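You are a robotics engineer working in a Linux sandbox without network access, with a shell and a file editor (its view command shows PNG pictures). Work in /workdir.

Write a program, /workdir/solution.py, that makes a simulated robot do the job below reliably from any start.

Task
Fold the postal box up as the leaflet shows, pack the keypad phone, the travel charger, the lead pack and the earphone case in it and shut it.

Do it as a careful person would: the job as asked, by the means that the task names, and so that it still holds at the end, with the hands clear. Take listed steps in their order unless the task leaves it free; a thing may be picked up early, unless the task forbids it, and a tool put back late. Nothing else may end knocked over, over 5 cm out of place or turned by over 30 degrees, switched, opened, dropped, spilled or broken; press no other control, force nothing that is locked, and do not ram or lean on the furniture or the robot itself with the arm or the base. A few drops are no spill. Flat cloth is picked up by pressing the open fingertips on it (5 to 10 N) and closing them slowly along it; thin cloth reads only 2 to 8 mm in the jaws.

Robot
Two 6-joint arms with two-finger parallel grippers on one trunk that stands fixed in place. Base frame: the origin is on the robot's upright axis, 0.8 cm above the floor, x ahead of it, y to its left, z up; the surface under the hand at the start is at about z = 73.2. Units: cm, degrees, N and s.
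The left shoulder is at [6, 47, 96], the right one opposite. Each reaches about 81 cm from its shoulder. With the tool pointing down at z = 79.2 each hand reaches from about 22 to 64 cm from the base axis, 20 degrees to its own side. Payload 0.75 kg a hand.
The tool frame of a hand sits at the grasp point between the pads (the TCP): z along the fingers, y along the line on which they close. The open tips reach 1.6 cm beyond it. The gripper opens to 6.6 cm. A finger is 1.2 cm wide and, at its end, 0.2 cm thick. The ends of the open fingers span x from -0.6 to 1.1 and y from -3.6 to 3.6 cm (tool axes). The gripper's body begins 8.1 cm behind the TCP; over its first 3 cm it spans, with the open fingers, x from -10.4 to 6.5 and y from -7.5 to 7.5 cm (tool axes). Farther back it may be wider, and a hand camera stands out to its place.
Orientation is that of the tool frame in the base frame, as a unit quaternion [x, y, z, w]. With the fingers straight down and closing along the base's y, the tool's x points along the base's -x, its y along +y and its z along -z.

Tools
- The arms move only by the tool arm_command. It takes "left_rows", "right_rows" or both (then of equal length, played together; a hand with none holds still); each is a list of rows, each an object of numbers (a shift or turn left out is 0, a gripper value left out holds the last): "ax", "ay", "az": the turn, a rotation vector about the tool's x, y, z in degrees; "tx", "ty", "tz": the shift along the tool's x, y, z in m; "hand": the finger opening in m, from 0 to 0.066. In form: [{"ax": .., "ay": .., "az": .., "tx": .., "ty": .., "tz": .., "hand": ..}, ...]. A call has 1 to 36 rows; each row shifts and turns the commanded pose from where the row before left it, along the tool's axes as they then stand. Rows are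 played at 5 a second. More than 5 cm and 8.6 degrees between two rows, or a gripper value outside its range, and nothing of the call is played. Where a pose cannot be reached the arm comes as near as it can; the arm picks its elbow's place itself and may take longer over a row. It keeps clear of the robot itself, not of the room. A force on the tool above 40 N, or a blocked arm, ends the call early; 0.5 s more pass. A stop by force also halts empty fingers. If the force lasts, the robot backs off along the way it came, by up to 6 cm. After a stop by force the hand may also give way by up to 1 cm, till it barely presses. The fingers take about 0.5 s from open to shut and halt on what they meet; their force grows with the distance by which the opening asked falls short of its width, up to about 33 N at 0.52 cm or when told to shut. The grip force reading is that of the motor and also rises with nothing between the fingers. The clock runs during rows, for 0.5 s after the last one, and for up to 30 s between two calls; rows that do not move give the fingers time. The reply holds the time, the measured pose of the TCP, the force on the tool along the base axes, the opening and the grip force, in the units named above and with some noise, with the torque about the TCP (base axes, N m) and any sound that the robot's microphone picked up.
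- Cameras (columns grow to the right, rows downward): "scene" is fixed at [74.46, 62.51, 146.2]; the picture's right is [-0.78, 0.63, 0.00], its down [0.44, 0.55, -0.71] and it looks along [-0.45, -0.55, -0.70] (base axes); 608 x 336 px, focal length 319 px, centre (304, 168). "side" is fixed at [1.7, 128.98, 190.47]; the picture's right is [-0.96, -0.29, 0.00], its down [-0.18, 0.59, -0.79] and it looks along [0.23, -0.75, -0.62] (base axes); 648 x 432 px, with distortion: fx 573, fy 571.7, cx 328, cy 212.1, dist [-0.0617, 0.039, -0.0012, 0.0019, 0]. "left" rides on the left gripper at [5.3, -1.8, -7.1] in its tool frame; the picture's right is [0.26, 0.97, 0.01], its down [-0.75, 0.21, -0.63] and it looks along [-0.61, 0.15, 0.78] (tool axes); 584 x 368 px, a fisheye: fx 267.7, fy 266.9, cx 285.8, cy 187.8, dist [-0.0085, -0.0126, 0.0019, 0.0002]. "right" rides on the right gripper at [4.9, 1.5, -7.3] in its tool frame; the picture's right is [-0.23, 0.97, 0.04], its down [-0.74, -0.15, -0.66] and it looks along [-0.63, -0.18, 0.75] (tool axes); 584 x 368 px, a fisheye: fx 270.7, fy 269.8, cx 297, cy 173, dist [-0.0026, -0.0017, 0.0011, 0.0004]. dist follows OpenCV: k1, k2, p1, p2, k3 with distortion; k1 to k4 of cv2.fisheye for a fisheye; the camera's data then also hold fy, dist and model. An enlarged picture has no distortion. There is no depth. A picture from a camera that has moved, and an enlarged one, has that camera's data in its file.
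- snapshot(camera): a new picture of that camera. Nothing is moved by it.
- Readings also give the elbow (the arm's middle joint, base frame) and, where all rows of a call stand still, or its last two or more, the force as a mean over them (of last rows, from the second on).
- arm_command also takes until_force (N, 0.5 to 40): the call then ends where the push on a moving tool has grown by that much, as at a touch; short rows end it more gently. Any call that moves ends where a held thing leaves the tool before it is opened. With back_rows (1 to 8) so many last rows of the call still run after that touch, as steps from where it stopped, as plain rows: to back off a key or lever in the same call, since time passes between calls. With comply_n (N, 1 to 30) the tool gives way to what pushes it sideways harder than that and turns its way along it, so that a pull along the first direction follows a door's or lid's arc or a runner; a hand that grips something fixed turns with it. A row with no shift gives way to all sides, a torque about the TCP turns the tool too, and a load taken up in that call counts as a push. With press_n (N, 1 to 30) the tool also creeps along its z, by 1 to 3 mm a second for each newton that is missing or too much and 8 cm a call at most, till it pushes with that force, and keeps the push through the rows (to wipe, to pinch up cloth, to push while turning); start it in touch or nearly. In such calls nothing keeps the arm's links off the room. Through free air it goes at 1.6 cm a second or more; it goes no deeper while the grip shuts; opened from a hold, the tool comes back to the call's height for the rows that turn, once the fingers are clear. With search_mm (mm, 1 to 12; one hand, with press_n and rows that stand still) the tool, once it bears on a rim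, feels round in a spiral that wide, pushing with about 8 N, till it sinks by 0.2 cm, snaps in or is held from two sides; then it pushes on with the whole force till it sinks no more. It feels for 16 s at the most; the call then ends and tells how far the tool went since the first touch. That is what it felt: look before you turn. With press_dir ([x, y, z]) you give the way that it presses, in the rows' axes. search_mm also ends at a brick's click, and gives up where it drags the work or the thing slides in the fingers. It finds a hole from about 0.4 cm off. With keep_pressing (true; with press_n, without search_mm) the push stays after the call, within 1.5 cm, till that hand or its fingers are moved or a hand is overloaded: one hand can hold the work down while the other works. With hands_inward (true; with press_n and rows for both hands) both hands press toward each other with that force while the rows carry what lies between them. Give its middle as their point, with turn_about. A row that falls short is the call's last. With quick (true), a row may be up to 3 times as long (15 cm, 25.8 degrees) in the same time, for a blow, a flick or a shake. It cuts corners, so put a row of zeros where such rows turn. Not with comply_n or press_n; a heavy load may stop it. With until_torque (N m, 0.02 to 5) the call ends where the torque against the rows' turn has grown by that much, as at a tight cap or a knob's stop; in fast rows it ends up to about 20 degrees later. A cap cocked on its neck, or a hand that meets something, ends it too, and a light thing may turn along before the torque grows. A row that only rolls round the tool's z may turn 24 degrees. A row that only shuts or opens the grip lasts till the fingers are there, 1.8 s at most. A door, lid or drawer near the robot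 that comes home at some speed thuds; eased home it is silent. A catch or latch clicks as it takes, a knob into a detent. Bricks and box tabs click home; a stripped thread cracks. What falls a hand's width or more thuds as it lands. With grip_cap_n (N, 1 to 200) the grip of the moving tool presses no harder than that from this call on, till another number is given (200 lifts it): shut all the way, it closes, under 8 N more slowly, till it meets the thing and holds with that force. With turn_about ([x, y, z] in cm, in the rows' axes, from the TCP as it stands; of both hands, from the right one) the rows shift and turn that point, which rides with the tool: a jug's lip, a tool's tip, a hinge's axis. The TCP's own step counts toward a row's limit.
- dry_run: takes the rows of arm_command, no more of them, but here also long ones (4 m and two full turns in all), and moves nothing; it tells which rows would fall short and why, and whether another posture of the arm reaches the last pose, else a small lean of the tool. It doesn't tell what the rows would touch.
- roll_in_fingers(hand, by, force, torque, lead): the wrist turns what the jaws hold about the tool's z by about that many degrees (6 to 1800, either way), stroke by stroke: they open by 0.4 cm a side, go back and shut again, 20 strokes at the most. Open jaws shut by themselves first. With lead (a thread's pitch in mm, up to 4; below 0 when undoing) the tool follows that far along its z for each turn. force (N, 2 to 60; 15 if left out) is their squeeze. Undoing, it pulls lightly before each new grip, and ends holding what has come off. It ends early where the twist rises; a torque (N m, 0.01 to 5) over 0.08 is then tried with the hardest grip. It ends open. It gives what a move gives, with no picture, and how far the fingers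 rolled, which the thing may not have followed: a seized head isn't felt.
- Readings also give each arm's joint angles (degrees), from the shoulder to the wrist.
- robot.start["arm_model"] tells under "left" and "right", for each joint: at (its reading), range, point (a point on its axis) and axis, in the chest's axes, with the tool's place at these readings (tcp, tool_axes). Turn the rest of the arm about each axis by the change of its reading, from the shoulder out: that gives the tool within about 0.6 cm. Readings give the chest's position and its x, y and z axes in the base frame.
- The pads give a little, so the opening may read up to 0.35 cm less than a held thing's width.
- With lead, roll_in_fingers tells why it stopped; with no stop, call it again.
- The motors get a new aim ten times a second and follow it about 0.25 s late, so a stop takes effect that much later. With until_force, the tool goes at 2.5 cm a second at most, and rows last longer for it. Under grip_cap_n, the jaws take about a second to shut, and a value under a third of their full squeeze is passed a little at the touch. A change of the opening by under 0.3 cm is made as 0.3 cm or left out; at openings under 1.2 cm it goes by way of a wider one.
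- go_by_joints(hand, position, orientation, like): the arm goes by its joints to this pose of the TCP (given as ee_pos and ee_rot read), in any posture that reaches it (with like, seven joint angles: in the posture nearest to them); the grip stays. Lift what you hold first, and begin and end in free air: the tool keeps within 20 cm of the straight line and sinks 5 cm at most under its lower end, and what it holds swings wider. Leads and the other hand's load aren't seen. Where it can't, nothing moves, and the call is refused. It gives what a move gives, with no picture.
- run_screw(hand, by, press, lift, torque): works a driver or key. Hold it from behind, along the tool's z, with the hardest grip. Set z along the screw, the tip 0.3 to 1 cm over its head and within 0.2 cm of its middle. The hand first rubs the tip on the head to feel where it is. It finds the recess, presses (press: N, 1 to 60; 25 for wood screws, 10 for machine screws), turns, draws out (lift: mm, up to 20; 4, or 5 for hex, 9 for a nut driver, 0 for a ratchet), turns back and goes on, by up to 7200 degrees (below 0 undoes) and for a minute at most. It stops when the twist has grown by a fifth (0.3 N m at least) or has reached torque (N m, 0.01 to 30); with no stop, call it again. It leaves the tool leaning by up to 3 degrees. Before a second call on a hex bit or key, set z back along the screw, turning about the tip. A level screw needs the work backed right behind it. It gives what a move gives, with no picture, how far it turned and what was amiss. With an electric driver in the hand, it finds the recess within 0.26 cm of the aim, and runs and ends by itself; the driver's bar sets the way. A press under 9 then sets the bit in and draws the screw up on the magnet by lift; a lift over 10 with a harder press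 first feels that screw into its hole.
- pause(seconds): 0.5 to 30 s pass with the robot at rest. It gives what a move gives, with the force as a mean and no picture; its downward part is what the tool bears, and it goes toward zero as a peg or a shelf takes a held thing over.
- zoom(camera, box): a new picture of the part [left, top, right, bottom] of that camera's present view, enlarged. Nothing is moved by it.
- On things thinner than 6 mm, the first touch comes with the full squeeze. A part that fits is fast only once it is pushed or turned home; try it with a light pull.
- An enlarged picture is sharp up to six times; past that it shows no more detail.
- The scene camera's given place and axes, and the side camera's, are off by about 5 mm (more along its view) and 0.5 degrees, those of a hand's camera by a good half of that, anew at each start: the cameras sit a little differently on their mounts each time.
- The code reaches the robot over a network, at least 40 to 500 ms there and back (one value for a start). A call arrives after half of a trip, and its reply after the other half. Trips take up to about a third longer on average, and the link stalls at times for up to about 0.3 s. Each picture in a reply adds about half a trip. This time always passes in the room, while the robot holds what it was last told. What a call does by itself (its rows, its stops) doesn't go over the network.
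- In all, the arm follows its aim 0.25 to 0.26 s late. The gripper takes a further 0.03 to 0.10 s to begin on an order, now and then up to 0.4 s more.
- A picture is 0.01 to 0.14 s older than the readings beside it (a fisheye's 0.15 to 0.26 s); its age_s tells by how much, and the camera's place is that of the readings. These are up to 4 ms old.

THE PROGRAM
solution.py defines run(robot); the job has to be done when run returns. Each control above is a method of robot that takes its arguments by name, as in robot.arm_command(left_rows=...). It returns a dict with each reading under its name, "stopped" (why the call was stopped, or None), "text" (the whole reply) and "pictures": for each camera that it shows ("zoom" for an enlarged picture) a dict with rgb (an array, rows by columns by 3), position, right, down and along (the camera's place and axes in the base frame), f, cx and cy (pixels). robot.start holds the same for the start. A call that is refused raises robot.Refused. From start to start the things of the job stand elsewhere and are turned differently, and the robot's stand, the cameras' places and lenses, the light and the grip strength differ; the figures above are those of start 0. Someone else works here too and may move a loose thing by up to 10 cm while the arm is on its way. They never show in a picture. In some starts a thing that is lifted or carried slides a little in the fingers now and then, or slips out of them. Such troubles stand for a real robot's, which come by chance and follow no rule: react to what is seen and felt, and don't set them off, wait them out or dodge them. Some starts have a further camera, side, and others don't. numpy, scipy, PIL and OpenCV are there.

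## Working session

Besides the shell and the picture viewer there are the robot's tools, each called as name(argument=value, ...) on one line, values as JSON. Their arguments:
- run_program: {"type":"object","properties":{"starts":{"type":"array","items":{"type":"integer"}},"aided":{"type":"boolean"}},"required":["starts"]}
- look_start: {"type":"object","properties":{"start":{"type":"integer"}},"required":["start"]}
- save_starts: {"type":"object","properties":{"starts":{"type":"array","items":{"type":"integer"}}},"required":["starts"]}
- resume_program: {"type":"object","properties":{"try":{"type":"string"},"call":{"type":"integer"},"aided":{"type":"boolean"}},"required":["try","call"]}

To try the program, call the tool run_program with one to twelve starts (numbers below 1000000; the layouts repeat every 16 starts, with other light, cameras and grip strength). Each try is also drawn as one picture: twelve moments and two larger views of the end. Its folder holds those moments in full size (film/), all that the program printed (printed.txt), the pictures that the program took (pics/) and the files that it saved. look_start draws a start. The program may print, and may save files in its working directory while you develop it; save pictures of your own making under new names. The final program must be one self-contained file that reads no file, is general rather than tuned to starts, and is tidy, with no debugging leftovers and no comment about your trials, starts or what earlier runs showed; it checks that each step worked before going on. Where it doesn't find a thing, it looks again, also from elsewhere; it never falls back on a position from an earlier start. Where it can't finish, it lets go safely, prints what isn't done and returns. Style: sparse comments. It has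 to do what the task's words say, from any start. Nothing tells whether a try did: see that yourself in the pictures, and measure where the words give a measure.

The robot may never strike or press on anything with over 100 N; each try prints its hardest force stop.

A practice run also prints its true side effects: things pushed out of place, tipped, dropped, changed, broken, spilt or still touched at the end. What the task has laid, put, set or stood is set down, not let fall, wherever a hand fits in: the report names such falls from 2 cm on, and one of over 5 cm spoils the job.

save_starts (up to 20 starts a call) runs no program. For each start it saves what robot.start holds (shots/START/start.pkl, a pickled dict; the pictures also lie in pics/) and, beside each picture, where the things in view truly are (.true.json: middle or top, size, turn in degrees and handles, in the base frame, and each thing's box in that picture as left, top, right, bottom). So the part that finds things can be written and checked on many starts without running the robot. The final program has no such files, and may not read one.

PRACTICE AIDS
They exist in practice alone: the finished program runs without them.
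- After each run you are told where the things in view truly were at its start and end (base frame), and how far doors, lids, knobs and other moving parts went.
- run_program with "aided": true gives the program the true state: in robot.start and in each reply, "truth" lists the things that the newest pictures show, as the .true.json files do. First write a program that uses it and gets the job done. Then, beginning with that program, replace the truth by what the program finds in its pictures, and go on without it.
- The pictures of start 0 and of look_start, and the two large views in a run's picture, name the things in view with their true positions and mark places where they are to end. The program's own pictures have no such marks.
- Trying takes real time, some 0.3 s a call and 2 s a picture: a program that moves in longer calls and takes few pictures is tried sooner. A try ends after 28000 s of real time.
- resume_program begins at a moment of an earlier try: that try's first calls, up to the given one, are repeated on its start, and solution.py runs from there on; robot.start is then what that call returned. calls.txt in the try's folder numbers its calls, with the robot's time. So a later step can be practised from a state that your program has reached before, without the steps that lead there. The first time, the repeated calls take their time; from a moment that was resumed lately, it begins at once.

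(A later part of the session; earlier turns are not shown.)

```bash
cd /workdir/src; ls -la; wc -l *.py; cat a_base.py b_kin.py c_box.py
```

```text
total 88
drwxr-xr-x 2 agent agent 4096 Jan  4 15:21 .
drwxr-xr-x 8 agent agent 4096 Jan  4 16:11 ..
-rw-r--r-- 1 agent agent 5564 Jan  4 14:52 a_base.py
-rw-r--r-- 1 agent agent 2751 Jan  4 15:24 b_kin.py
-rw-r--r-- 1 agent agent 5300 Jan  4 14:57 c_box.py
-rw-r--r-- 1 agent agent 5300 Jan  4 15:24 d_arm.py
-rw-r--r-- 1 agent agent 8217 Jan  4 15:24 e_rig.py
-rw-r--r-- 1 agent agent 8820 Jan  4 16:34 g_moves.py
-rw-r--r-- 1 agent agent 2285 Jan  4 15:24 h_plan.py
-rw-r--r-- 1 agent agent 6293 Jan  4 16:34 i_fold.py
-rw-r--r-- 1 agent agent  754 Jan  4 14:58 x_cal.py
-rw-r--r-- 1 agent agent  521 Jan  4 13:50 x_dev.py
-rw-r--r-- 1 agent agent 3443 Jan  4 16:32 x_job.py
-rw-r--r-- 1 agent agent 1310 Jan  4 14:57 x_world.py
  179 a_base.py
   53 b_kin.py
  107 c_box.py
  121 d_arm.py
  154 e_rig.py
  180 g_moves.py
   44 h_plan.py
  149 i_fold.py
    1 x_cal.py
   17 x_dev.py
   56 x_job.py
   12 x_world.py
 1073 total
from collections import namedtuple
from types import SimpleNamespace

import cv2
import numpy as np
from scipy.ndimage import map_coordinates
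from scipy.optimize import least_squares
from scipy.spatial.transform import Rotation

X, Y, Z = np.eye(3)
SIDES = ('left', 'right')
DOWN = np.diag([-1.0, 1, -1])


def vec(*parts):
    return np.stack(np.broadcast_arrays(*parts), -1).astype(float)


def norm(v):
    return np.linalg.norm(v, axis=-1)


def unit(v):
    return v / norm(v)[..., None]


def rot(axis, deg):
    x, y, z = axis
    K = np.array([[0, -z, y], [z, 0, -x], [-y, x, 0]], float)
    a = np.radians(deg)[..., None, None]
    return np.eye(3) + np.sin(a) * K + (1 - np.cos(a)) * (K @ K)


def rotvec(R):
    return Rotation.from_matrix(R).as_rotvec()


def pose(R=np.eye(3), p=(0, 0, 0)):
    T = np.zeros(np.broadcast_shapes(np.shape(R)[:-2], np.shape(p)[:-1]) + (4, 4))
    T[..., :3, :3], T[..., :3, 3], T[..., 3, 3] = R, p, 1
    return T


def shift(x=0, y=0, z=0):
    return pose(p=vec(x, y, z))


def turn(axis, deg):
    return pose(rot(axis, deg))


def twist(v):
    return pose(cv2.Rodrigues(np.array(v[3:6], float))[0], v[:3])


def inv(T):
    R = T[..., :3, :3].swapaxes(-1, -2)
    return pose(R, -(R @ T[..., :3, 3:])[..., 0])


def apply(T, pts):
    pts = np.asarray(pts, float)
    return pts @ T[..., :3, :3].swapaxes(-1, -2) + (T[..., None, :3, 3] if pts.ndim > 1 else T[..., :3, 3])


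def blend(A, B, t):
    part = cv2.Rodrigues(t * rotvec(A[:3, :3].T @ B[:3, :3]))[0]
    return pose(A[:3, :3] @ part, A[:3, 3] + t * (B[:3, 3] - A[:3, 3]))


def gap(A, B):
    return norm(B[:3, 3] - A[:3, 3]), np.degrees(norm(rotvec(A[:3, :3].T @ B[:3, :3])))


def heading(T):
    return np.degrees(np.arctan2(T[..., 1, 0], T[..., 0, 0]))


def wrap(deg, period=360):
    return (deg + period / 2) % period - period / 2


def sin(deg):
    return np.sin(np.radians(deg))


def cos(deg):
    return np.cos(np.radians(deg))


def short_of(value, least):
    return np.maximum(least - value, 0)


def block(xs, ys, zs):
    return np.array([(x, y, z) for x in xs for y in ys for z in zs], float)


def rectangle(x0, x1, y0, y1):
    return np.array([(x0, y0), (x1, y0), (x1, y1), (x0, y1)], float)


def prism(outline, low, high):
    """A convex solid as its bounding planes, from an anticlockwise outline."""
    along = np.roll(outline, -1, 0) - outline
    out = unit(vec(along[:, 1], -along[:, 0], 0))
    planes = [[*n, -n[:2] @ p] for n, p in zip(out, outline)] + [[0, 0, 1, -high], [0, 0, -1, low]]
    return np.array(planes + planes[-1:] * (10 - len(planes)))


def distance(solids, pts):
    if not len(solids):
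        return np.full(pts.shape[:-1], 99.0)
    planes = np.asarray(solids, np.float32).swapaxes(0, 1)
    flat = np.ones((4, pts[..., 0].size), np.float32)
    flat[:3] = pts.reshape(-1, 3).T
    return (planes.reshape(-1, 4) @ flat).reshape(10, len(solids), -1).max(0).min(0).reshape(pts.shape[:-1])


class Failed(Exception):
    pass


class View:
    """A picture with its camera's lens and pose."""

    def __init__(self, pic):
        self.rgb = np.ascontiguousarray(pic['rgb'])
        self.h, self.w = self.rgb.shape[:2]
        axes = np.array([pic['right'], pic['down'], pic['along']], float).T
        self.T = pose(Rotation.from_matrix(axes).as_matrix(), pic['position'])
        self.f = np.array([pic['f'], pic.get('fy', pic['f'])], float)
        self.c = np.array([pic['cx'], pic['cy']], float) - 0.5
        self.model = pic.get('model')
        self.dist = np.array(pic.get('dist', np.zeros(5)), float)

    def pixels(self, pts, T=None):
        q = apply(inv(self.T if T is None else T), pts)
        k = self.dist
        if self.model == 'fisheye':
            r = np.hypot(q[..., 0], q[..., 1]) + 1e-9
            a = np.minimum(np.arctan2(r, q[..., 2]), 1.6)
            s = a * a
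            m = q[..., :2] * (a * (1 + s * (k[0] + s * (k[1] + s * (k[2] + s * k[3])))) / r)[..., None]
        else:
            m = q[..., :2] / np.maximum(q[..., 2:], 1e-3)
            x, y = np.clip(m[..., 0], -1.2, 1.2), np.clip(m[..., 1], -1.2, 1.2)
            s = x * x + y * y
            m = m * (1 + s * (k[0] + s * (k[1] + s * k[4])))[..., None] + np.stack(
                [2 * k[2] * x * y + k[3] * (s + 2 * x * x), k[2] * (s + 2 * y * y) + 2 * k[3] * x * y], -1)
        return m * self.f + self.c

    def rays(self, px, T=None):
        m = (np.asarray(px, float) - self.c) / self.f
        k = self.dist
        if self.model == 'fisheye':
            r = np.linalg.norm(m, axis=-1) + 1e-9
            a = r.copy()
            for _ in range(8):
                s = np.minimum(a * a, 2.5)
                a = r / (1 + s * (k[0] + s * (k[1] + s * (k[2] + s * k[3]))))
            d = np.concatenate([m * (np.sin(a) / r)[..., None], np.cos(a)[..., None]], -1)
        else:
            m = cv2.undistortPoints(m.reshape(-1, 1, 2), np.eye(3), k).reshape(m.shape)
            d = np.concatenate([m, np.ones_like(m[..., :1])], -1)
            d /= np.linalg.norm(d, axis=-1, keepdims=True)
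        return d @ (self.T if T is None else T)[:3, :3].T

    def on_plane(self, px, z):
        d = self.rays(px)
        return self.T[:3, 3] + d * ((z - self.T[2, 3]) / d[..., 2:])

    def inside(self, px, margin=2):
        return ((px >= margin) & (px <= np.array([self.w, self.h]) - 1 - margin)).all(-1)

    def sample(self, pts, image=None):
        px = self.pixels(pts).astype(np.float32)
        return cv2.remap(self.rgb if image is None else image, px[..., 0], px[..., 1], cv2.INTER_LINEAR)


class Kinematics:
    """Six joints with a spherical wrist, built from the robot's own model."""

    def __init__(self, start, side):
        m = start['arm_model'][side]
        used = [i for i, r in enumerate(m['range']) if r[1] > r[0]]
        chest = pose(np.array(start['chest axes'], float).T, start['chest position'])
        self.used = used
        self.limits = np.array(m['range'], float)[used]
        self.axis = np.array([unit(chest[:3, :3] @ m['axis'][i]) for i in used])
        self.point = apply(chest, np.array(m['point'])[used])
        self.tool = chest @ pose(Rotation.from_matrix(np.array(m['tool_axes']).T).as_matrix(), m['tcp'])
        self.tool, self.axis, self.point = self.chain(-np.array(m['at'])[used])
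        self.shoulder = self.point[1]
        self.wrist = apply(inv(self.tool), self.point[4])

    def chain(self, q):
        R, t = np.eye(3), np.zeros(np.shape(q)[:-1] + (3,))
        axes, points = [], []
        for i, (a, p) in enumerate(zip(self.axis, self.point)):
            points.append(R @ p + t)
            R = R @ rot(a, q[..., i])
            axes.append(R @ a)
            t = points[-1] - R @ p
        return pose(R, t) @ self.tool, np.stack(axes, -2), np.stack(points, -2)

    def forward(self, q):
        return self.chain(q)[0]

    def jacobian(self, q):
        T, axes, points = self.chain(q)
        return np.concatenate([np.cross(axes, T[..., None, :3, 3] - points), axes], -1)

    def inverse(self, T):
        """Joint angles for poses; beyond reach the elbow's angle turns negative."""
        d = apply(T, self.wrist) - self.shoulder
        upper, fore = self.point[2] - self.point[1], self.point[4] - self.point[2]
        a, b, c = norm(upper), norm(fore), norm(d)
        rise = np.arcsin(d[..., 2] / c)
        over = np.maximum(c - a - b, 0) / a
        up = rise + np.arccos(np.clip((a * a + c * c - b * b) / (2 * a * c), -1, 1)) - over
        down = rise - np.arccos(np.clip((b * b + c * c - a * a) / (2 * b * c), -1, 1)) + over
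        q = np.zeros(np.shape(c) + (6,))
        q[..., 0] = np.degrees(np.arctan2(d[..., 1], d[..., 0])) * np.sign(self.axis[0, 2])
        q[..., 1] = np.degrees(np.arctan2(upper[2], upper[0]) - up)
        q[..., 2] = np.degrees(np.arctan2(fore[2], fore[0]) - down) - q[..., 1]
        frame = self.tool[:3, :3].T @ np.array([np.cross(self.axis[4], self.axis[3]), self.axis[4], self.axis[3]]).T
        W = frame.T @ (inv(self.forward(q)) @ T)[..., :3, :3] @ frame
        sign = np.sign(self.axis[5] @ self.axis[3])
        q[..., 3:] = np.degrees(vec(np.arctan2(W[..., 1, 2], W[..., 0, 2]), np.arccos(np.clip(W[..., 2, 2], -1, 1)),
                                    sign * np.arctan2(W[..., 2, 1], -W[..., 2, 0])))
        return q

# The blank's die cut, flat: x across it, y from the front wall to the lid, z up from the card's middle.
HALF = 0.14
SIDE_X, WALL_Y, EAR_Y, RIM_Y, INNER_Y, WING_X, FLAP_Y = 11.14, 8.67, 8.32, 13.55, 14.25, 10.69, 29.86


def mirrored(points):
    return points + [(-x, y) for x, y in points[::-1]]


def die_cut():
    """Panels by name: parent, a point of the crease, the way the panel extends from it, outline."""
    cut = {
        'base': (None, (0, 0), Y, mirrored([(SIDE_X, -WALL_Y), (SIDE_X, WALL_Y)])),
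        'front': ('base', (0, -WALL_Y), -Y, mirrored([(11.3, -RIM_Y), (11.3, -WALL_Y)])),
        'rim': ('front', (0, -RIM_Y), -Y, mirrored([(10.9, -INNER_Y), (10.9, -RIM_Y)])),
        'inner': ('rim', (0, -INNER_Y), -Y, mirrored([(10.57, -18.77), (10.9, -INNER_Y)])),
        'back': ('base', (0, WALL_Y), Y, mirrored([(SIDE_X, WALL_Y), (SIDE_X, RIM_Y)])),
        'lid': ('back', (0, RIM_Y), Y, mirrored([(WING_X, RIM_Y), (WING_X, FLAP_Y)])),
        'flap': ('lid', (0, FLAP_Y), Y, mirrored([(10.28, FLAP_Y), (9.04, 34.06)])),
    }
    for s, tag in ((1, '+'), (-1, '-')):
        half = {
            'side': ('base', (s * SIDE_X, 0), s * X,
                     [(SIDE_X, -EAR_Y), (16.05, -EAR_Y), (16.05, EAR_Y), (SIDE_X, EAR_Y)]),
            'front ear': ('side' + tag, (0, -EAR_Y), -Y,
                          [(11.48, -14.16), (14.86, -14.16), (15.88, -12.14), (15.88, -EAR_Y), (11.48, -EAR_Y)]),
            'back ear': ('side' + tag, (0, EAR_Y), Y,
                         [(11.48, EAR_Y), (15.88, EAR_Y), (15.88, 12.14), (14.86, 14.14), (11.48, 14.14)]),
            'wing': ('lid', (s * WING_X, 0), s * X,
                     [(WING_X, 14.3), (11.5, 14.6), (12.4, 15.1), (13.2, 15.95), (14.1, 17.4), (14.82, 18.86),
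                      (14.82, 27.77), (WING_X, 29.33)]),
            'tab': ('inner', (0, -18.77), -Y, [(4.62, -19.06), (7.72, -19.06), (7.88, -18.77), (4.46, -18.77)]),
        }
        for name, (parent, crease, way, outline) in half.items():
            cut[name + tag] = (parent, crease, way, [(s * x, y) for x, y in outline][::s])
    return {name: (parent, np.array([*crease, 0.0]), way, np.array(outline))
            for name, (parent, crease, way, outline) in cut.items()}


PANELS = die_cut()
SLOTS = [np.array([(x - 1.82, -8.07), (x - 1.82, -7.64), (x + 1.82, -7.64), (x + 1.82, -8.07)]) for x in (-6.17, 6.17)]


def panel_poses(angles):
    poses = {None: np.eye(4)}
    for name, (parent, crease, way, _) in PANELS.items():
        R = rot((way[1], -way[0], 0), angles.get(name, 0.0))
        poses[name] = poses[parent] @ pose(R, crease - R @ crease)
    return poses


def outside_by(outline, pts):
    """How far points lie outside a convex anticlockwise outline (below zero: inside)."""
    along = np.roll(outline, -1, 0) - outline
    out = np.c_[along[:, 1], -along[:, 0]] / np.linalg.norm(along, axis=1)[:, None]
    return (pts[..., :2] @ out.T - (out * outline).sum(1)).max(-1)


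def edge_samples(step=0.5):
    """Points on the panels' edges: panel, place, direction, whether it is a cut edge."""
    rows = []
    for name, outline in [(n, p[3]) for n, p in PANELS.items()] + [(None, slot) for slot in SLOTS]:
        for a, b in zip(outline, np.roll(outline, -1, 0)):
            way = unit([*(b - a), 0])
            n = int(round(np.linalg.norm(b - a) / step))
            for t in (np.arange(n) + 0.5) / max(n, 1):
                p = np.array([*(a + t * (b - a)), 0])
                beyond = p + np.outer([0.05, 0.45], np.cross(way, Z))
                covered = np.min([outside_by(v[3], beyond) for v in PANELS.values()], 0) < 0
                if name is None or not covered.any():
                    rows.append((name or 'base', p, way, 'slot' if name is None else 'cut'))
                else:
                    rows.append((name, p, way, 'crease' if covered[0] else 'slit'))
    return tuple(np.array(column) for column in zip(*rows))


EDGES = edge_samples()
SLABS = {name: prism(panel[3], -HALF, HALF) for name, panel in PANELS.items() if not name.startswith('tab')}
LENGTH = {name: float(((outline - crease[:2]) @ way[:2]).max()) for name, (_, crease, way, outline) in PANELS.items()}
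WIDTH = {name: float(np.ptp(outline @ np.cross(way, Z)[:2])) for name, (_, _, way, outline) in PANELS.items()}


class Box:
    """Where the box lies and how far each crease is folded."""

    def __init__(self, place):
        self.place = place
        self.angles = dict.fromkeys(PANELS, 0.0)

    def panels(self, bent=None):
        return panel_poses({**self.angles, **(bent or {})})

    def crease(self, name, bent=None):
        """A crease's frame: x along it from its middle, y where the flat panel points, z to its inside."""
        parent, point, way, outline = PANELS[name]
        along = np.cross(way, Z)
        span = (outline - point[:2]) @ along[:2]
        return self.panels(bent)[parent] @ pose(np.array([along, way, Z]).T, point + along * (span.max() + span.min()) / 2)

    def solids(self, bent=None, lift=np.eye(4)):
        poses = self.panels(bent)
        return [slab @ inv(lift @ poses[name]) for name, slab in SLABS.items()]

    def corners(self, bent=None):
        poses = self.panels(bent)
        return np.vstack([apply(poses[name], vec(*PANELS[name][3].T, 0)) for name in SLABS])
```

```bash
cd /workdir/src; cat d_arm.py e_rig.py
```

```text
TIP_Z, WIDE = 1.65, 6.6
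FINGER_CUTS = np.array([(TIP_Z, -0.22, 0.78, 0.0, 0.17), (-3.0, -2.0, 1.85, 0.48, 2.25), (-4.8, -2.7, 2.8, 0.66, 2.7),
                        (-7.2, -2.0, 2.0, 0.75, 2.75)])


def finger_points():
    rows = []
    for z in (TIP_Z, 0.9, 0.1, -0.9, -1.9, -3.0, -4.0, -4.8, -6.0, -7.2):
        x0, x1, y0, y1 = (np.interp(-z, -FINGER_CUTS[:, 0], column) for column in FINGER_CUTS.T[1:])
        rows.append(block((x0, x1), (y0, y1), [z]))
    return np.vstack(rows)


FINGER = finger_points()
HOUSINGS = [block((-1.85, 1.85), np.linspace(-7.5, 7.5, 7), (-7.2, -10)),
            block((-11, -8, -5, -2), (-2.7, 0, 2.7), (-9.5, -14)),
            block((3.5, 6.5), (-3.3, 0, 3.3), (-7, -9.5)),
            block((-3.5, 3.5), (-3.5, 3.5), (-11, -14, -17, -20, -23))]
HAND_BALLS = np.array([(0, y, -8.6, 2.3) for y in (-6, -3, 0, 3, 6)] + [(-8.3, 0, -11.8, 3.7), (-4, 0, -11.8, 3.5),
                      (4.7, 0, -8.3, 3.0), (0, 0, -12, 4.2), (0, 0, -16, 4.2)])
FINGER_BALLS = np.array([(0.3, 0.3, 0.9, 0.9), (0.1, 0.9, -1.3, 1.6), (0, 1.6, -4.5, 2.6)])


def fingers(opening):
    one = FINGER + (0, opening / 2, 0)
    return [one, one * (1, -1, 1)]


def wrench(force, lever=np.zeros(3)):
    return np.concatenate(np.broadcast_arrays(force, np.cross(lever, force)), -1)


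class Arm:
    """One arm: maps between its readings and the true tool pose, and makes up for its soft joints."""

    FRICTION = np.array([0.25, 0.58, 0.3, 0.15, 0.08, 0.33])
    STIFFNESS = np.array([43, 265, 227, 10, 37, 10.4]) * 100
    MOST_GIVE = 5.8
    EASY = np.array([(-40, 115), (-45, 62), (34, 150), (-120, 120), (16, 112), (-163, 163)], float)

    def __init__(self, start, side):
        self.side, self.sign = side, 1 if side == 'left' else -1
        self.kin = Kinematics(start, side)
        self.errors = np.zeros(18)
        self.read(start)
        self.camera = inv(self.reading) @ View(start['pictures'][side]).T
        self.asked = self.opening
        self.engaged = False
        self.restart()

    def read(self, reply):
        self.reading = pose(Rotation.from_quat(reply[self.side + '_ee_rot']).as_matrix(), reply[self.side + '_ee_pos'])
        self.q = self.kin.inverse(self.reading)
        self.opening = reply[self.side + '_grip_width']
        self.grip = reply[self.side + '_finger_force']
        self.force = np.array(reply.get(self.side + '_mean force', reply[self.side + '_force']))

    def restart(self):
        self.command, self.aim = self.reading, self.q
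        self.push = self.way = self.strain = self.bias = np.zeros(6)

    def mount(self, errors=None):
        errors = self.errors if errors is None else errors
        return pose(p=self.kin.shoulder) @ twist(errors[:6]) @ pose(p=-self.kin.shoulder)

    def true_pose(self, q, errors=None):
        errors = self.errors if errors is None else errors
        return self.mount(errors) @ self.kin.forward(q + errors[6:12])

    def camera_pose(self, q, errors=None):
        errors = self.errors if errors is None else errors
        return self.true_pose(q, errors) @ self.camera @ twist(errors[12:])

    def joints(self, T):
        return self.kin.inverse(inv(self.mount()) @ T) - self.errors[6:12]

    @property
    def pose(self):
        return self.true_pose(self.q)

    @property
    def goal(self):
        return self.true_pose(self.aim)

    def awkward(self, q):
        return 0.15 * (short_of(q, self.EASY[:, 0]) + short_of(self.EASY[:, 1], q)).sum(-1)

    def balls(self, q, opening):
        T, _, joints = self.kin.chain(q + self.errors[6:12])
        one = FINGER_BALLS + (0, opening / 2, 0, 0)
        hand = np.vstack([one, one * (1, -1, 1, 1), HAND_BALLS])
        t = np.linspace(0, 1, 7)[:, None]
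        links = [joints[..., a:a + 1, :] * (1 - t) + joints[..., b:b + 1, :] * t for a, b in ((4, 2), (2, 1))]
        centres = np.concatenate([apply(T, hand[:, :3])] + links, -2)
        return apply(self.mount(), centres), np.r_[hand[:, 3], [4.0] * 7, [5.5] * 7]

    def give(self, q, push):
        """How far the joints, and the tool with them, yield under a push."""
        J = self.kin.jacobian(q)
        strain = (J * push[..., None, :]).sum(-1) / self.STIFFNESS
        return np.degrees(strain), norm((J[..., :3] * strain[..., None]).sum(-2))

    def rows(self, q, push, opening):
        strain, far = self.give(q, push)
        strain = strain * self.MOST_GIVE / max(far, self.MOST_GIVE)
        self.way = np.clip(self.way + (q - self.aim) / 0.08 + (strain - self.strain) / 0.4, -1, 1)
        T = self.kin.forward(q + strain + self.way * self.FRICTION + self.bias)
        far, wide = gap(self.command, T)
        count, start, rows = int(max(far / 4.6, wide / 8.2)) + 1, self.command, []
        for i in range(count):
            end = blend(start, T, (i + 1) / count)
            step, self.command = inv(self.command) @ end, end
            values = [*step[:3, 3] / 100, *np.degrees(rotvec(step[:3, :3]))]
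            rows.append(dict(zip(('tx', 'ty', 'tz', 'ax', 'ay', 'az'), map(float, values))))
        self.command, self.aim, self.push, self.strain = T, q, push, strain
        if opening is not None:
            self.asked = min(max(float(opening), 0.0), WIDE)
            rows[-1]['hand'] = round(self.asked / 100, 5)
        return rows


PLATFORM = prism(rectangle(-40, 17, -90, 90), 77.5, 83.3)


class Rig:
    """Both arms, what stands around them, and the moves that they can make."""

    def __init__(self, robot):
        self.robot = robot
        self.arms = [Arm(robot.start, side) for side in SIDES]
        self.reply = robot.start
        self.random = np.random.default_rng(1)
        self.box = None
        self.table = 76.0
        self.top = rectangle(30, 60, -50, 50)
        self.fixtures = []
        self.items = {}
        self.heard = ''

    def other(self, arm):
        return self.arms[1 - self.arms.index(arm)]

    def send(self, tracks, rest=0, **options):
        """Plays each arm's list of (joints, push, opening)."""
        rows = {arm.side + '_rows': [row for step in track for row in arm.rows(*step)] for arm, track in tracks.items()}
        count = max(map(len, rows.values())) + rest
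        for i in range(0, count, 36):
            self.reply = self.robot.arm_command(
                **{key: (value + [{'tx': 0.0}] * count)[i:min(i + 36, count)] for key, value in rows.items()}, **options)
            lines = self.reply['text'].split('\n')
            self.heard += ''.join(line for line in lines if 'click' in line)
            for arm in self.arms:
                arm.read(self.reply)
            trouble = self.reply['stopped'] or ''.join(line for line in lines if 'short by' in line)
            if trouble:
                for arm in self.arms if self.reply['stopped'] else tracks:
                    arm.restart()
                raise Failed('a move ended early: ' + trouble)

    def track(self, arm, poses, push=None, opening=None, step=1.5, angle=5.0):
        """Straight pieces through the poses; push and opening are one value or one for each pose."""
        poses = np.reshape(poses, (-1, 4, 4))
        pushes = np.broadcast_to(arm.push if push is None else push, (len(poses), 6))
        openings = np.broadcast_to(opening, len(poses))
        here, load, track = arm.goal, arm.push, []
        for there, new, width in zip(poses, pushes, openings):
            far, wide = gap(here, there)
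            count = int(max(far / step, wide / angle, np.abs(arm.give(arm.aim, new - load)[0]).max() / 1.5)) + 1
            for t in np.arange(1, count + 1) / count:
                track.append((arm.joints(blend(here, there, t)), load + t * (new - load), width))
            here, load = there, new
        return track

    def move(self, arm, poses, push=None, opening=None, step=1.5, angle=5.0, **options):
        self.send({arm: self.track(arm, poses, push, opening, step, angle)}, **options)

    def jaws(self, arm, opening, rest=1, **options):
        self.send({arm: [(arm.aim, arm.push, opening)]}, rest, **options)

    def settle(self, arm, within=0.12, tries=2):
        for _ in range(tries):
            far, wide = gap(arm.pose, arm.goal)
            if far < within and wide < 4 * within:
                break
            arm.bias = arm.bias + 0.8 * np.clip(arm.aim - arm.q, -1.5, 1.5)
            self.send({arm: [(arm.aim, arm.push, None)]})

    def things(self, but=None):
        return [item.solid for item in self.items.values() if item is not but]

    def hand_cost(self, arm, T, opening, panels, frame=np.eye(4), room=-0.15, but=None):
        """How far a hand's pose is from easy reach and free room; the fingers may come within room."""
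        q = arm.joints(T)
        shape = np.vstack(fingers(opening) + HOUSINGS)
        margin = np.clip(room + 0.2 * (-0.5 - shape[:, 2]), room, max(room, 1.0))
        pts = apply(T, shape)
        low = pts[..., 2].reshape(-1, len(shape)).min(0) < self.table + 13
        cost = arm.awkward(q) + short_of(pts[..., 2] - self.table, margin).max(-1)
        cost += short_of(distance([PLATFORM], pts[..., low, :]), 1.8).max(-1, initial=0)
        cost += short_of(distance(self.things(but), pts[..., low, :]), 0.6).max(-1, initial=0)
        cost += short_of(distance(self.fixtures, pts), 1.8).max(-1)
        cost += 2 * short_of(distance(panels, apply(inv(frame) @ T, shape)), margin).max(-1)
        return cost, q

    @staticmethod
    def crowding(first, second):
        apart = norm(first[0][..., :, None, :] - second[0][..., None, :, :]) - first[1][:, None] - second[1]
        return short_of(apart, 2.0).max((-1, -2))

    def search(self, cost_of, ranges, rounds=22, size=48):
        """The cheapest values by differential evolution; a range is (low, liked, high) or a pair of choices."""
        low, liked, high = (np.array([r[i] for r in ranges.values()], float) for i in (0, -2, -1))
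        free = np.array([len(r) == 3 for r in ranges.values()])
        draw = self.random

        def rated(batch):
            batch = np.where(free, np.clip(batch, low, high), np.where(abs(batch - low) < abs(batch - high), low, high))
            fault = cost_of(SimpleNamespace(**dict(zip(ranges, batch.T))))
            return np.c_[fault + 0.5 * (free * ((batch - liked) / (high - low)) ** 2).sum(1), fault, batch]

        anywhere = draw.uniform(low, high, (4 * size, len(low)))
        kept = rated(np.where(free, liked + (anywhere - liked) * draw.uniform(0.2, 1, (4 * size, 1)), anywhere))
        kept = kept[np.argsort(kept[:, 0])[:size]]
        for _ in range(rounds):
            own = kept[:, 2:]
            good, first, second = (own[draw.integers(0, count, size)] for count in (size // 6, size, size))
            mixed = own + draw.uniform(0.4, 0.9, (size, 1)) * (good - own + first - second)
            tried = rated(np.where(draw.random(own.shape) < 0.8, mixed, own))
            kept = np.where(tried[:, :1] < kept[:, :1], tried, kept)
            kept = kept[np.argsort(kept[:, 0])]
        return SimpleNamespace(**dict(zip(ranges, kept[0, 2:])), fault=kept[0, 1], score=kept[0, 0])

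    def route_cost(self, arm, corners, opening, but):
        t = np.linspace(0, 1, 13)[1:, None]
        q = np.concatenate([a[..., None, :] * (1 - t) + b[..., None, :] * t for a, b in zip(corners, corners[1:])], -2)
        panels = self.box.solids(None, self.box.place) if self.box else []
        other = self.other(arm)
        cost = self.hand_cost(arm, arm.true_pose(q), opening, panels, room=1.5, but=but)[0] - arm.awkward(q)
        cost = cost + self.crowding(arm.balls(q, opening), other.balls(other.aim, other.opening))
        return cost.sum(-1)

    def route(self, arm, goal, opening, but):
        fault = self.route_cost(arm, [arm.aim, goal], opening, but)
        if fault < 0.05:
            return [goal], 0
        T = arm.true_pose(arm.aim + self.random.uniform(0, 1, (40, 1)) * (goal - arm.aim))
        via = arm.joints(pose(p=self.random.uniform((-10, -12, 0), (8, 12, 18), (40, 3))) @ T)
        faults = self.route_cost(arm, np.broadcast_arrays(arm.aim, via, goal), opening, but) + 100 * arm.awkward(via)
        best = np.argmin(faults + 0.002 * (norm(via - arm.aim) + norm(via - goal)))
        return ([via[best], goal], faults[best]) if faults[best] < fault else ([goal], fault)

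    def travel(self, arm, T, opening=None, but=None, pace=1.0):
        """Goes through free air to a pose."""
        goal, width = arm.joints(T), arm.opening if opening is None else opening
        corners, fault = self.route(arm, goal, width, but)
        other = self.other(arm)
        if fault > 0.05 and not other.engaged and gap(other.goal, self.home(other))[0] > 2 and gap(T, self.home(arm))[0] > 2:
            self.park(other)
            corners, fault = self.route(arm, goal, width, but)
        track = []
        for a, b in zip([arm.aim] + corners, corners):
            poses = arm.kin.forward(np.linspace(a, b, 9))
            far, wide = np.max([gap(A, B) for A, B in zip(poses, poses[1:])], 0) * 8
            count = int(max(far / 4.0, wide / 7.5, np.abs(b - a).max() / 10) / pace) + 2
            steps = np.minimum(np.minimum(np.arange(count), np.arange(count)[::-1]) + 1, 2)
            track += [(a + (b - a) * t, np.zeros(6), opening) for t in np.cumsum(steps) / steps.sum()]
        self.send({arm: track})

    def home(self, arm):
        return pose(rot(Z, -30 * arm.sign) @ DOWN, (32, 36 * arm.sign, 95))

    def park(self, arm):
        self.travel(arm, self.home(arm))
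```

```bash
cd /workdir/src; cat g_moves.py h_plan.py
```

```text
# One moment of a move, in the box's frame: the working hand, the creases as bent then, the push that it takes.
Stage = namedtuple('Stage', 'pose opening bent push point way lift', defaults=(None, np.zeros(3), None, np.zeros(3), np.eye(4)))
CREASE_STIFFNESS = 0.02
SPIN = (0, 180)


def hand(frame, pitch, spin=0):
    """The tool with its fingertips about a frame's origin, closing along its y and tilted about that line."""
    return frame @ shift(z=0.5 * abs(sin(pitch))) @ turn(Y, pitch) @ pose(DOWN) @ turn(Z, spin) @ shift(-0.28, 0, -TIP_Z)


def set_after(bend):
    return 0.6 * max(bend - 15, 0)


def bend_for(set_angle):
    return 15 + set_angle / 0.6


def spring(box, name, angle):
    return CREASE_STIFFNESS * WIDTH[name] * max(angle - max(box.angles[name], set_after(angle)), 0)


def on_panel(box, name, bent, p):
    """The tool with a panel's edge between its jaws."""
    angle = {**box.angles, **bent}[name]
    return hand(box.crease(name, bent) @ turn(X, angle - 90) @ shift(p.along, 0, LENGTH[name] - 2.6), p.pitch, p.spin)


class Press:
    """Shut fingers that hold a flat panel on the table."""

    def __init__(self, xs, ys, force=30):
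        self.ranges = dict(hold_x=xs, hold_y=ys, hold_turn=(-270, 0, 270), hold_lean=(-35, 0, 35), hold_pitch=(-40, 0, 40))
        self.force = force

    @staticmethod
    def pose(p):
        return hand(shift(p.hold_x, p.hold_y, HALF) @ turn(Z, p.hold_turn) @ turn(X, p.hold_lean), p.hold_pitch)


class Sweep:
    """A fingertip takes a flat panel up by its cut edge, gets under it and carries it round its crease."""

    def __init__(self, box, name, hold, to, top=28, thrust=5.0):
        self.box, self.name, self.hold, self.to, self.top, self.thrust = box, name, hold, to, top, thrust
        self.last, self.first_lean, self.upright, self.narrow = name, -4, 110, 3.0
        self.ranges = dict(along=(-3.2, 0, 3.2), pitch=(-35, 0, 35), lean=(-36, -30, -20), last_lean=(-25, -8, -2), spin=SPIN)

    def bent(self, angle):
        return {self.name: angle}

    def edge(self, bent=None):
        """The cut edge in the crease's frame, and the slope of the panel that it belongs to."""
        T = inv(self.box.crease(self.name)) @ self.box.crease(self.last, bent)
        T = T @ turn(X, {**self.box.angles, **(bent or {})}[self.last])
        return apply(T, (0, LENGTH[self.last], -HALF)), (np.degrees(np.arctan2(T[2, 1], T[1, 1])) + 45) % 360 - 45

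    def stage(self, p, bent, lean, thrust=0, lift=0, depth=0, opening=WIDE, inner=False):
        """The edge lies on a finger, depth from its tip; on a panel steeper than the finger, the tip pushes."""
        crease, (edge, angle) = self.box.crease(self.name), self.edge(bent)
        slope, panel = np.maximum(angle, (114 if inner else 84) + lean), crease[:3, :3] @ rot(X, angle)
        tip = edge + vec(p.along, -depth * cos(slope), -depth * sin(slope))
        tip[..., 2] = np.maximum(tip[..., 2], -HALF - 0.17 * sin(lean))
        frame = crease @ pose(p=tip) @ turn(X, lean) @ shift(y=opening / 2 if inner else -opening / 2)
        return Stage(hand(frame, p.pitch, p.spin), opening, bent, panel @ (0, -thrust, lift), apply(crease, tip), panel[:, 2])

    def flat(self):
        return self.edge()[0][2] < 0.4

    def beside(self, p):
        stage = self.stage(p, {}, self.first_lean) if self.flat() else self.swung(p, self.edge()[1])
        return Stage(pose(p=0.7 * self.box.crease(self.name)[:3, 1] + 0.4 * Z) @ stage.pose, stage.opening)

    def lifted(self, p, angle, thrust):
        return self.stage(p, self.bent(angle), p.lean + 0.7 * max(angle - 30, 0), thrust, min(angle / 8, 1) * 0.9 * self.thrust, 0.1)

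    def swung(self, p, angle):
        edge, rest = self.edge()
        depth = np.interp(angle, (rest + 25, rest + 55), (min(edge[2] + HALF, 1.2), 1.2))
        bent, lean = self.bent(angle), p.lean + (p.last_lean - p.lean) * min(angle / self.upright, 1)
        lift = spring(self.box, self.last, bent[self.last]) / (LENGTH[self.last] - np.interp(angle, (60, 80), (0, depth)))
        return self.stage(p, bent, lean, np.interp(angle, (15, 45), (0.4 * self.thrust, 0)), lift, depth,
                          np.interp(angle, (90, 130), (WIDE, self.narrow)))

    def stroke(self, p):
        rest = self.edge()[1]
        return [self.swung(p, angle) for angle in np.r_[rest, np.linspace(rest, self.to, int((self.to - rest) / 5) + 2)]]

    def stages(self, p):
        return [self.beside(p)] + [self.stage(p, {}, p.lean, self.thrust)] * int(self.flat()) + [
            self.swung(p, angle) for angle in np.linspace(self.edge()[1], self.to, 4)[1:]]


class Hem(Sweep):
    """The inner wall is pushed over while the front wall stays down, so that they stay square to each other."""

    CREASES = ('front', 'rim', 'inner')
    PATH = [(9, 9, 8), (12, 14, 11), (10, 25, 12), (9, 45, 13), (8, 85, 12), (8, 150, 8)]

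    def __init__(self, box, hold, to):
        super().__init__(box, 'front', hold, to, 59, 3.0)
        self.last = 'inner'
        self.upright = 70
        self.ranges['last_lean'] = (-3, 2, 6)

    def bent(self, angle):
        """The three creases' shares of the inner wall's slope."""
        rest = [self.box.angles[name] for name in self.CREASES]
        path = np.maximum([rest] + self.PATH, rest)
        return {name: np.interp(angle, path.sum(1), column) for name, column in zip(self.CREASES, path.T)}


class Roll(Sweep):
    """One finger raises the front wall and backs it while the other turns the inner wall down inside."""

    # The inner fingertip's distance from the wall and its height, the lean, two creases, the push inward and down.
    PATH = [(3.1, 6.1, -35, 70, 0, 3, 0), (3.1, 5.0, -24, 88, 3, 1, 3), (3.1, 3.8, -8, 92, 25, 0, 6),
            (3.1, 1.9, 8, 92, 55, 0, 6), (0.84, 2.0, 8, 90, 90, 2, 2)]

    def __init__(self, box, hold):
        super().__init__(box, 'front', hold, 89)
        self.first_lean, self.upright, self.narrow = -26, 85, WIDE
        self.ranges.update(lean=(-40, -34, -28), last_lean=(-42, -37, -34))

    def rolled(self, p, t):
        inside, height, lean, rim, inner, inward, down = (np.interp(t, range(len(self.PATH)), row) for row in zip(*self.PATH))
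        crease, tip, opening = self.box.crease('front'), vec(p.along, -inside, height), (inside + 0.2) / cos(lean)
        return Stage(hand(crease @ pose(p=tip) @ turn(X, lean) @ shift(y=opening / 2), p.pitch, p.spin), opening,
                     {'front': 90, 'rim': rim, 'inner': inner}, crease[:3, :3] @ (0, -inward, -down), apply(crease, tip),
                     -Z if t <= 3 else -crease[:3, 1])

    def stroke(self, p):
        return super().stroke(p) + [self.stage(p, self.bent(self.to), p.last_lean, 0, 4, 1.2, opening) for opening in (5.9, 5.2, 4.5)]

    def stages(self, p):
        return super().stages(p) + [self.rolled(p, 3)]


class Tuck:
    """A fingertip leads an ear round the end of its wall, low down: pushed higher up, the wall tips and the ear digs in."""

    ranges = dict(pitch=(14, 25, 42), last_lean=(10, 22, 28), spin=SPIN)

    def __init__(self, box, name, hold, to):
        self.box, self.name, self.hold, self.to = box, name, hold, to

    def stage(self, p, angle):
        _, _, way, outline = PANELS[self.name]
        out, end = np.sign(outline[0, 0]), way[1]
        along, onward = vec(-out * sin(angle), end * cos(angle), 0), -vec(out * cos(angle), end * sin(angle), 0)
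        tip = vec(out * SIDE_X, end * EAR_Y, 1.6) + 4.4 * along - (0.2 + 0.45 * abs(sin(angle))) * onward
        opening, lean = np.interp(angle, (60, 130), (5.5, 2.0)), np.interp(angle, (90, 150), (0, 1)) * p.last_lean
        frame = pose(p=tip) @ turn(Z, 90) @ turn(X, -out * lean) @ shift(y=out * opening / 2)
        return Stage(hand(frame, end * p.pitch, p.spin), opening, {self.name: max(angle + 10, self.box.angles[self.name])},
                     onward * spring(self.box, self.name, angle) / 4.4, tip, onward)

    def stroke(self, p, count=16):
        return [self.stage(p, angle) for angle in np.linspace(self.box.angles[self.name] - 30, self.to, count)]

    def stages(self, p):
        return self.stroke(p, 3) + [self.stage(p, 120)]


class Carry:
    """The box slides to a new place, held by a standing panel."""

    hold = None

    def __init__(self, box, handle, target, raised=None):
        self.box, self.handle, self.lift, self.raised = box, handle, inv(box.place) @ target, raised or {}
        span = max(WIDTH[handle] / 2 - 3.5, 0.3)
        self.ranges = dict(along=(-span, 0, span), pitch=(-45, 0, 45), spin=SPIN)

    def stages(self, p):
        grip = on_panel(self.box, self.handle, self.raised, p)
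        lifts = [blend(np.eye(4), self.lift, t) for t in np.linspace(0, 1, 4)]
        return [Stage(lift @ grip, 2.5, self.raised, lift=lift) for lift in lifts]


class Planner(Rig):
    """Chooses the hands' stances for a move, and the place where the box has to lie for it."""

    def move_cost(self, move, worker, p, place):
        holder, cost, last = self.other(worker), 0, None
        for stage in move.stages(p):
            panels = self.box.solids(stage.bent, stage.lift)
            more, q = self.hand_cost(worker, place @ stage.pose, stage.opening, panels, place)
            more += 0.15 * short_of(4.5, worker.give(q, wrench(place[..., :3, :3] @ stage.push))[1])
            balls = worker.balls(q, stage.opening)
            more += short_of(distance(panels, apply(inv(place), balls[0][..., -14:, :])), 5.5).max(-1)
            more += short_of(distance(self.fixtures + [PLATFORM], apply(place @ stage.lift, self.box.corners(stage.bent))), 1.0).max(-1)
            if move.hold:
                held, held_q = self.hand_cost(holder, place @ move.hold.pose(p), 0, panels, place)
                more += held + 0.5 * self.crowding(balls, holder.balls(held_q, 0))
            cost, last = np.maximum(cost, more) + 0.1 * more + (0 if last is None else 0.1 * short_of(100, np.abs(q - last).max(-1))), q
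        return cost

    def place_cost(self, place):
        feet = apply(place, block((-SIDE_X, SIDE_X), (-RIM_Y, FLAP_Y), [0]))
        return short_of(-outside_by(self.top, feet), 2.0).max(-1)

    def stance(self, move):
        options = []
        for arm in self.arms:
            best = self.search(lambda p: self.move_cost(move, arm, p, self.box.place),
                               {**move.ranges, **(move.hold.ranges if move.hold else {})})
            best.arm = arm
            options.append(best)
        return min(options, key=lambda best: best.score)

    def place_for(self, move):
        here = self.box.place

        def place(p):
            return shift(p.dx, p.dy) @ here @ shift(y=8) @ turn(Z, p.yaw) @ shift(y=-8)

        ranges = dict(dx=(-20, 0, 20), dy=(-35, 0, 35), yaw=(-70, 0, 70), **move.ranges, **(move.hold.ranges if move.hold else {}))
        options = [self.search(lambda p: self.move_cost(move, arm, p, place(p)) + self.place_cost(place(p)), ranges, 30)
                   for arm in self.arms]
        best = min(options, key=lambda best: best.score)
        return place(best), best
```

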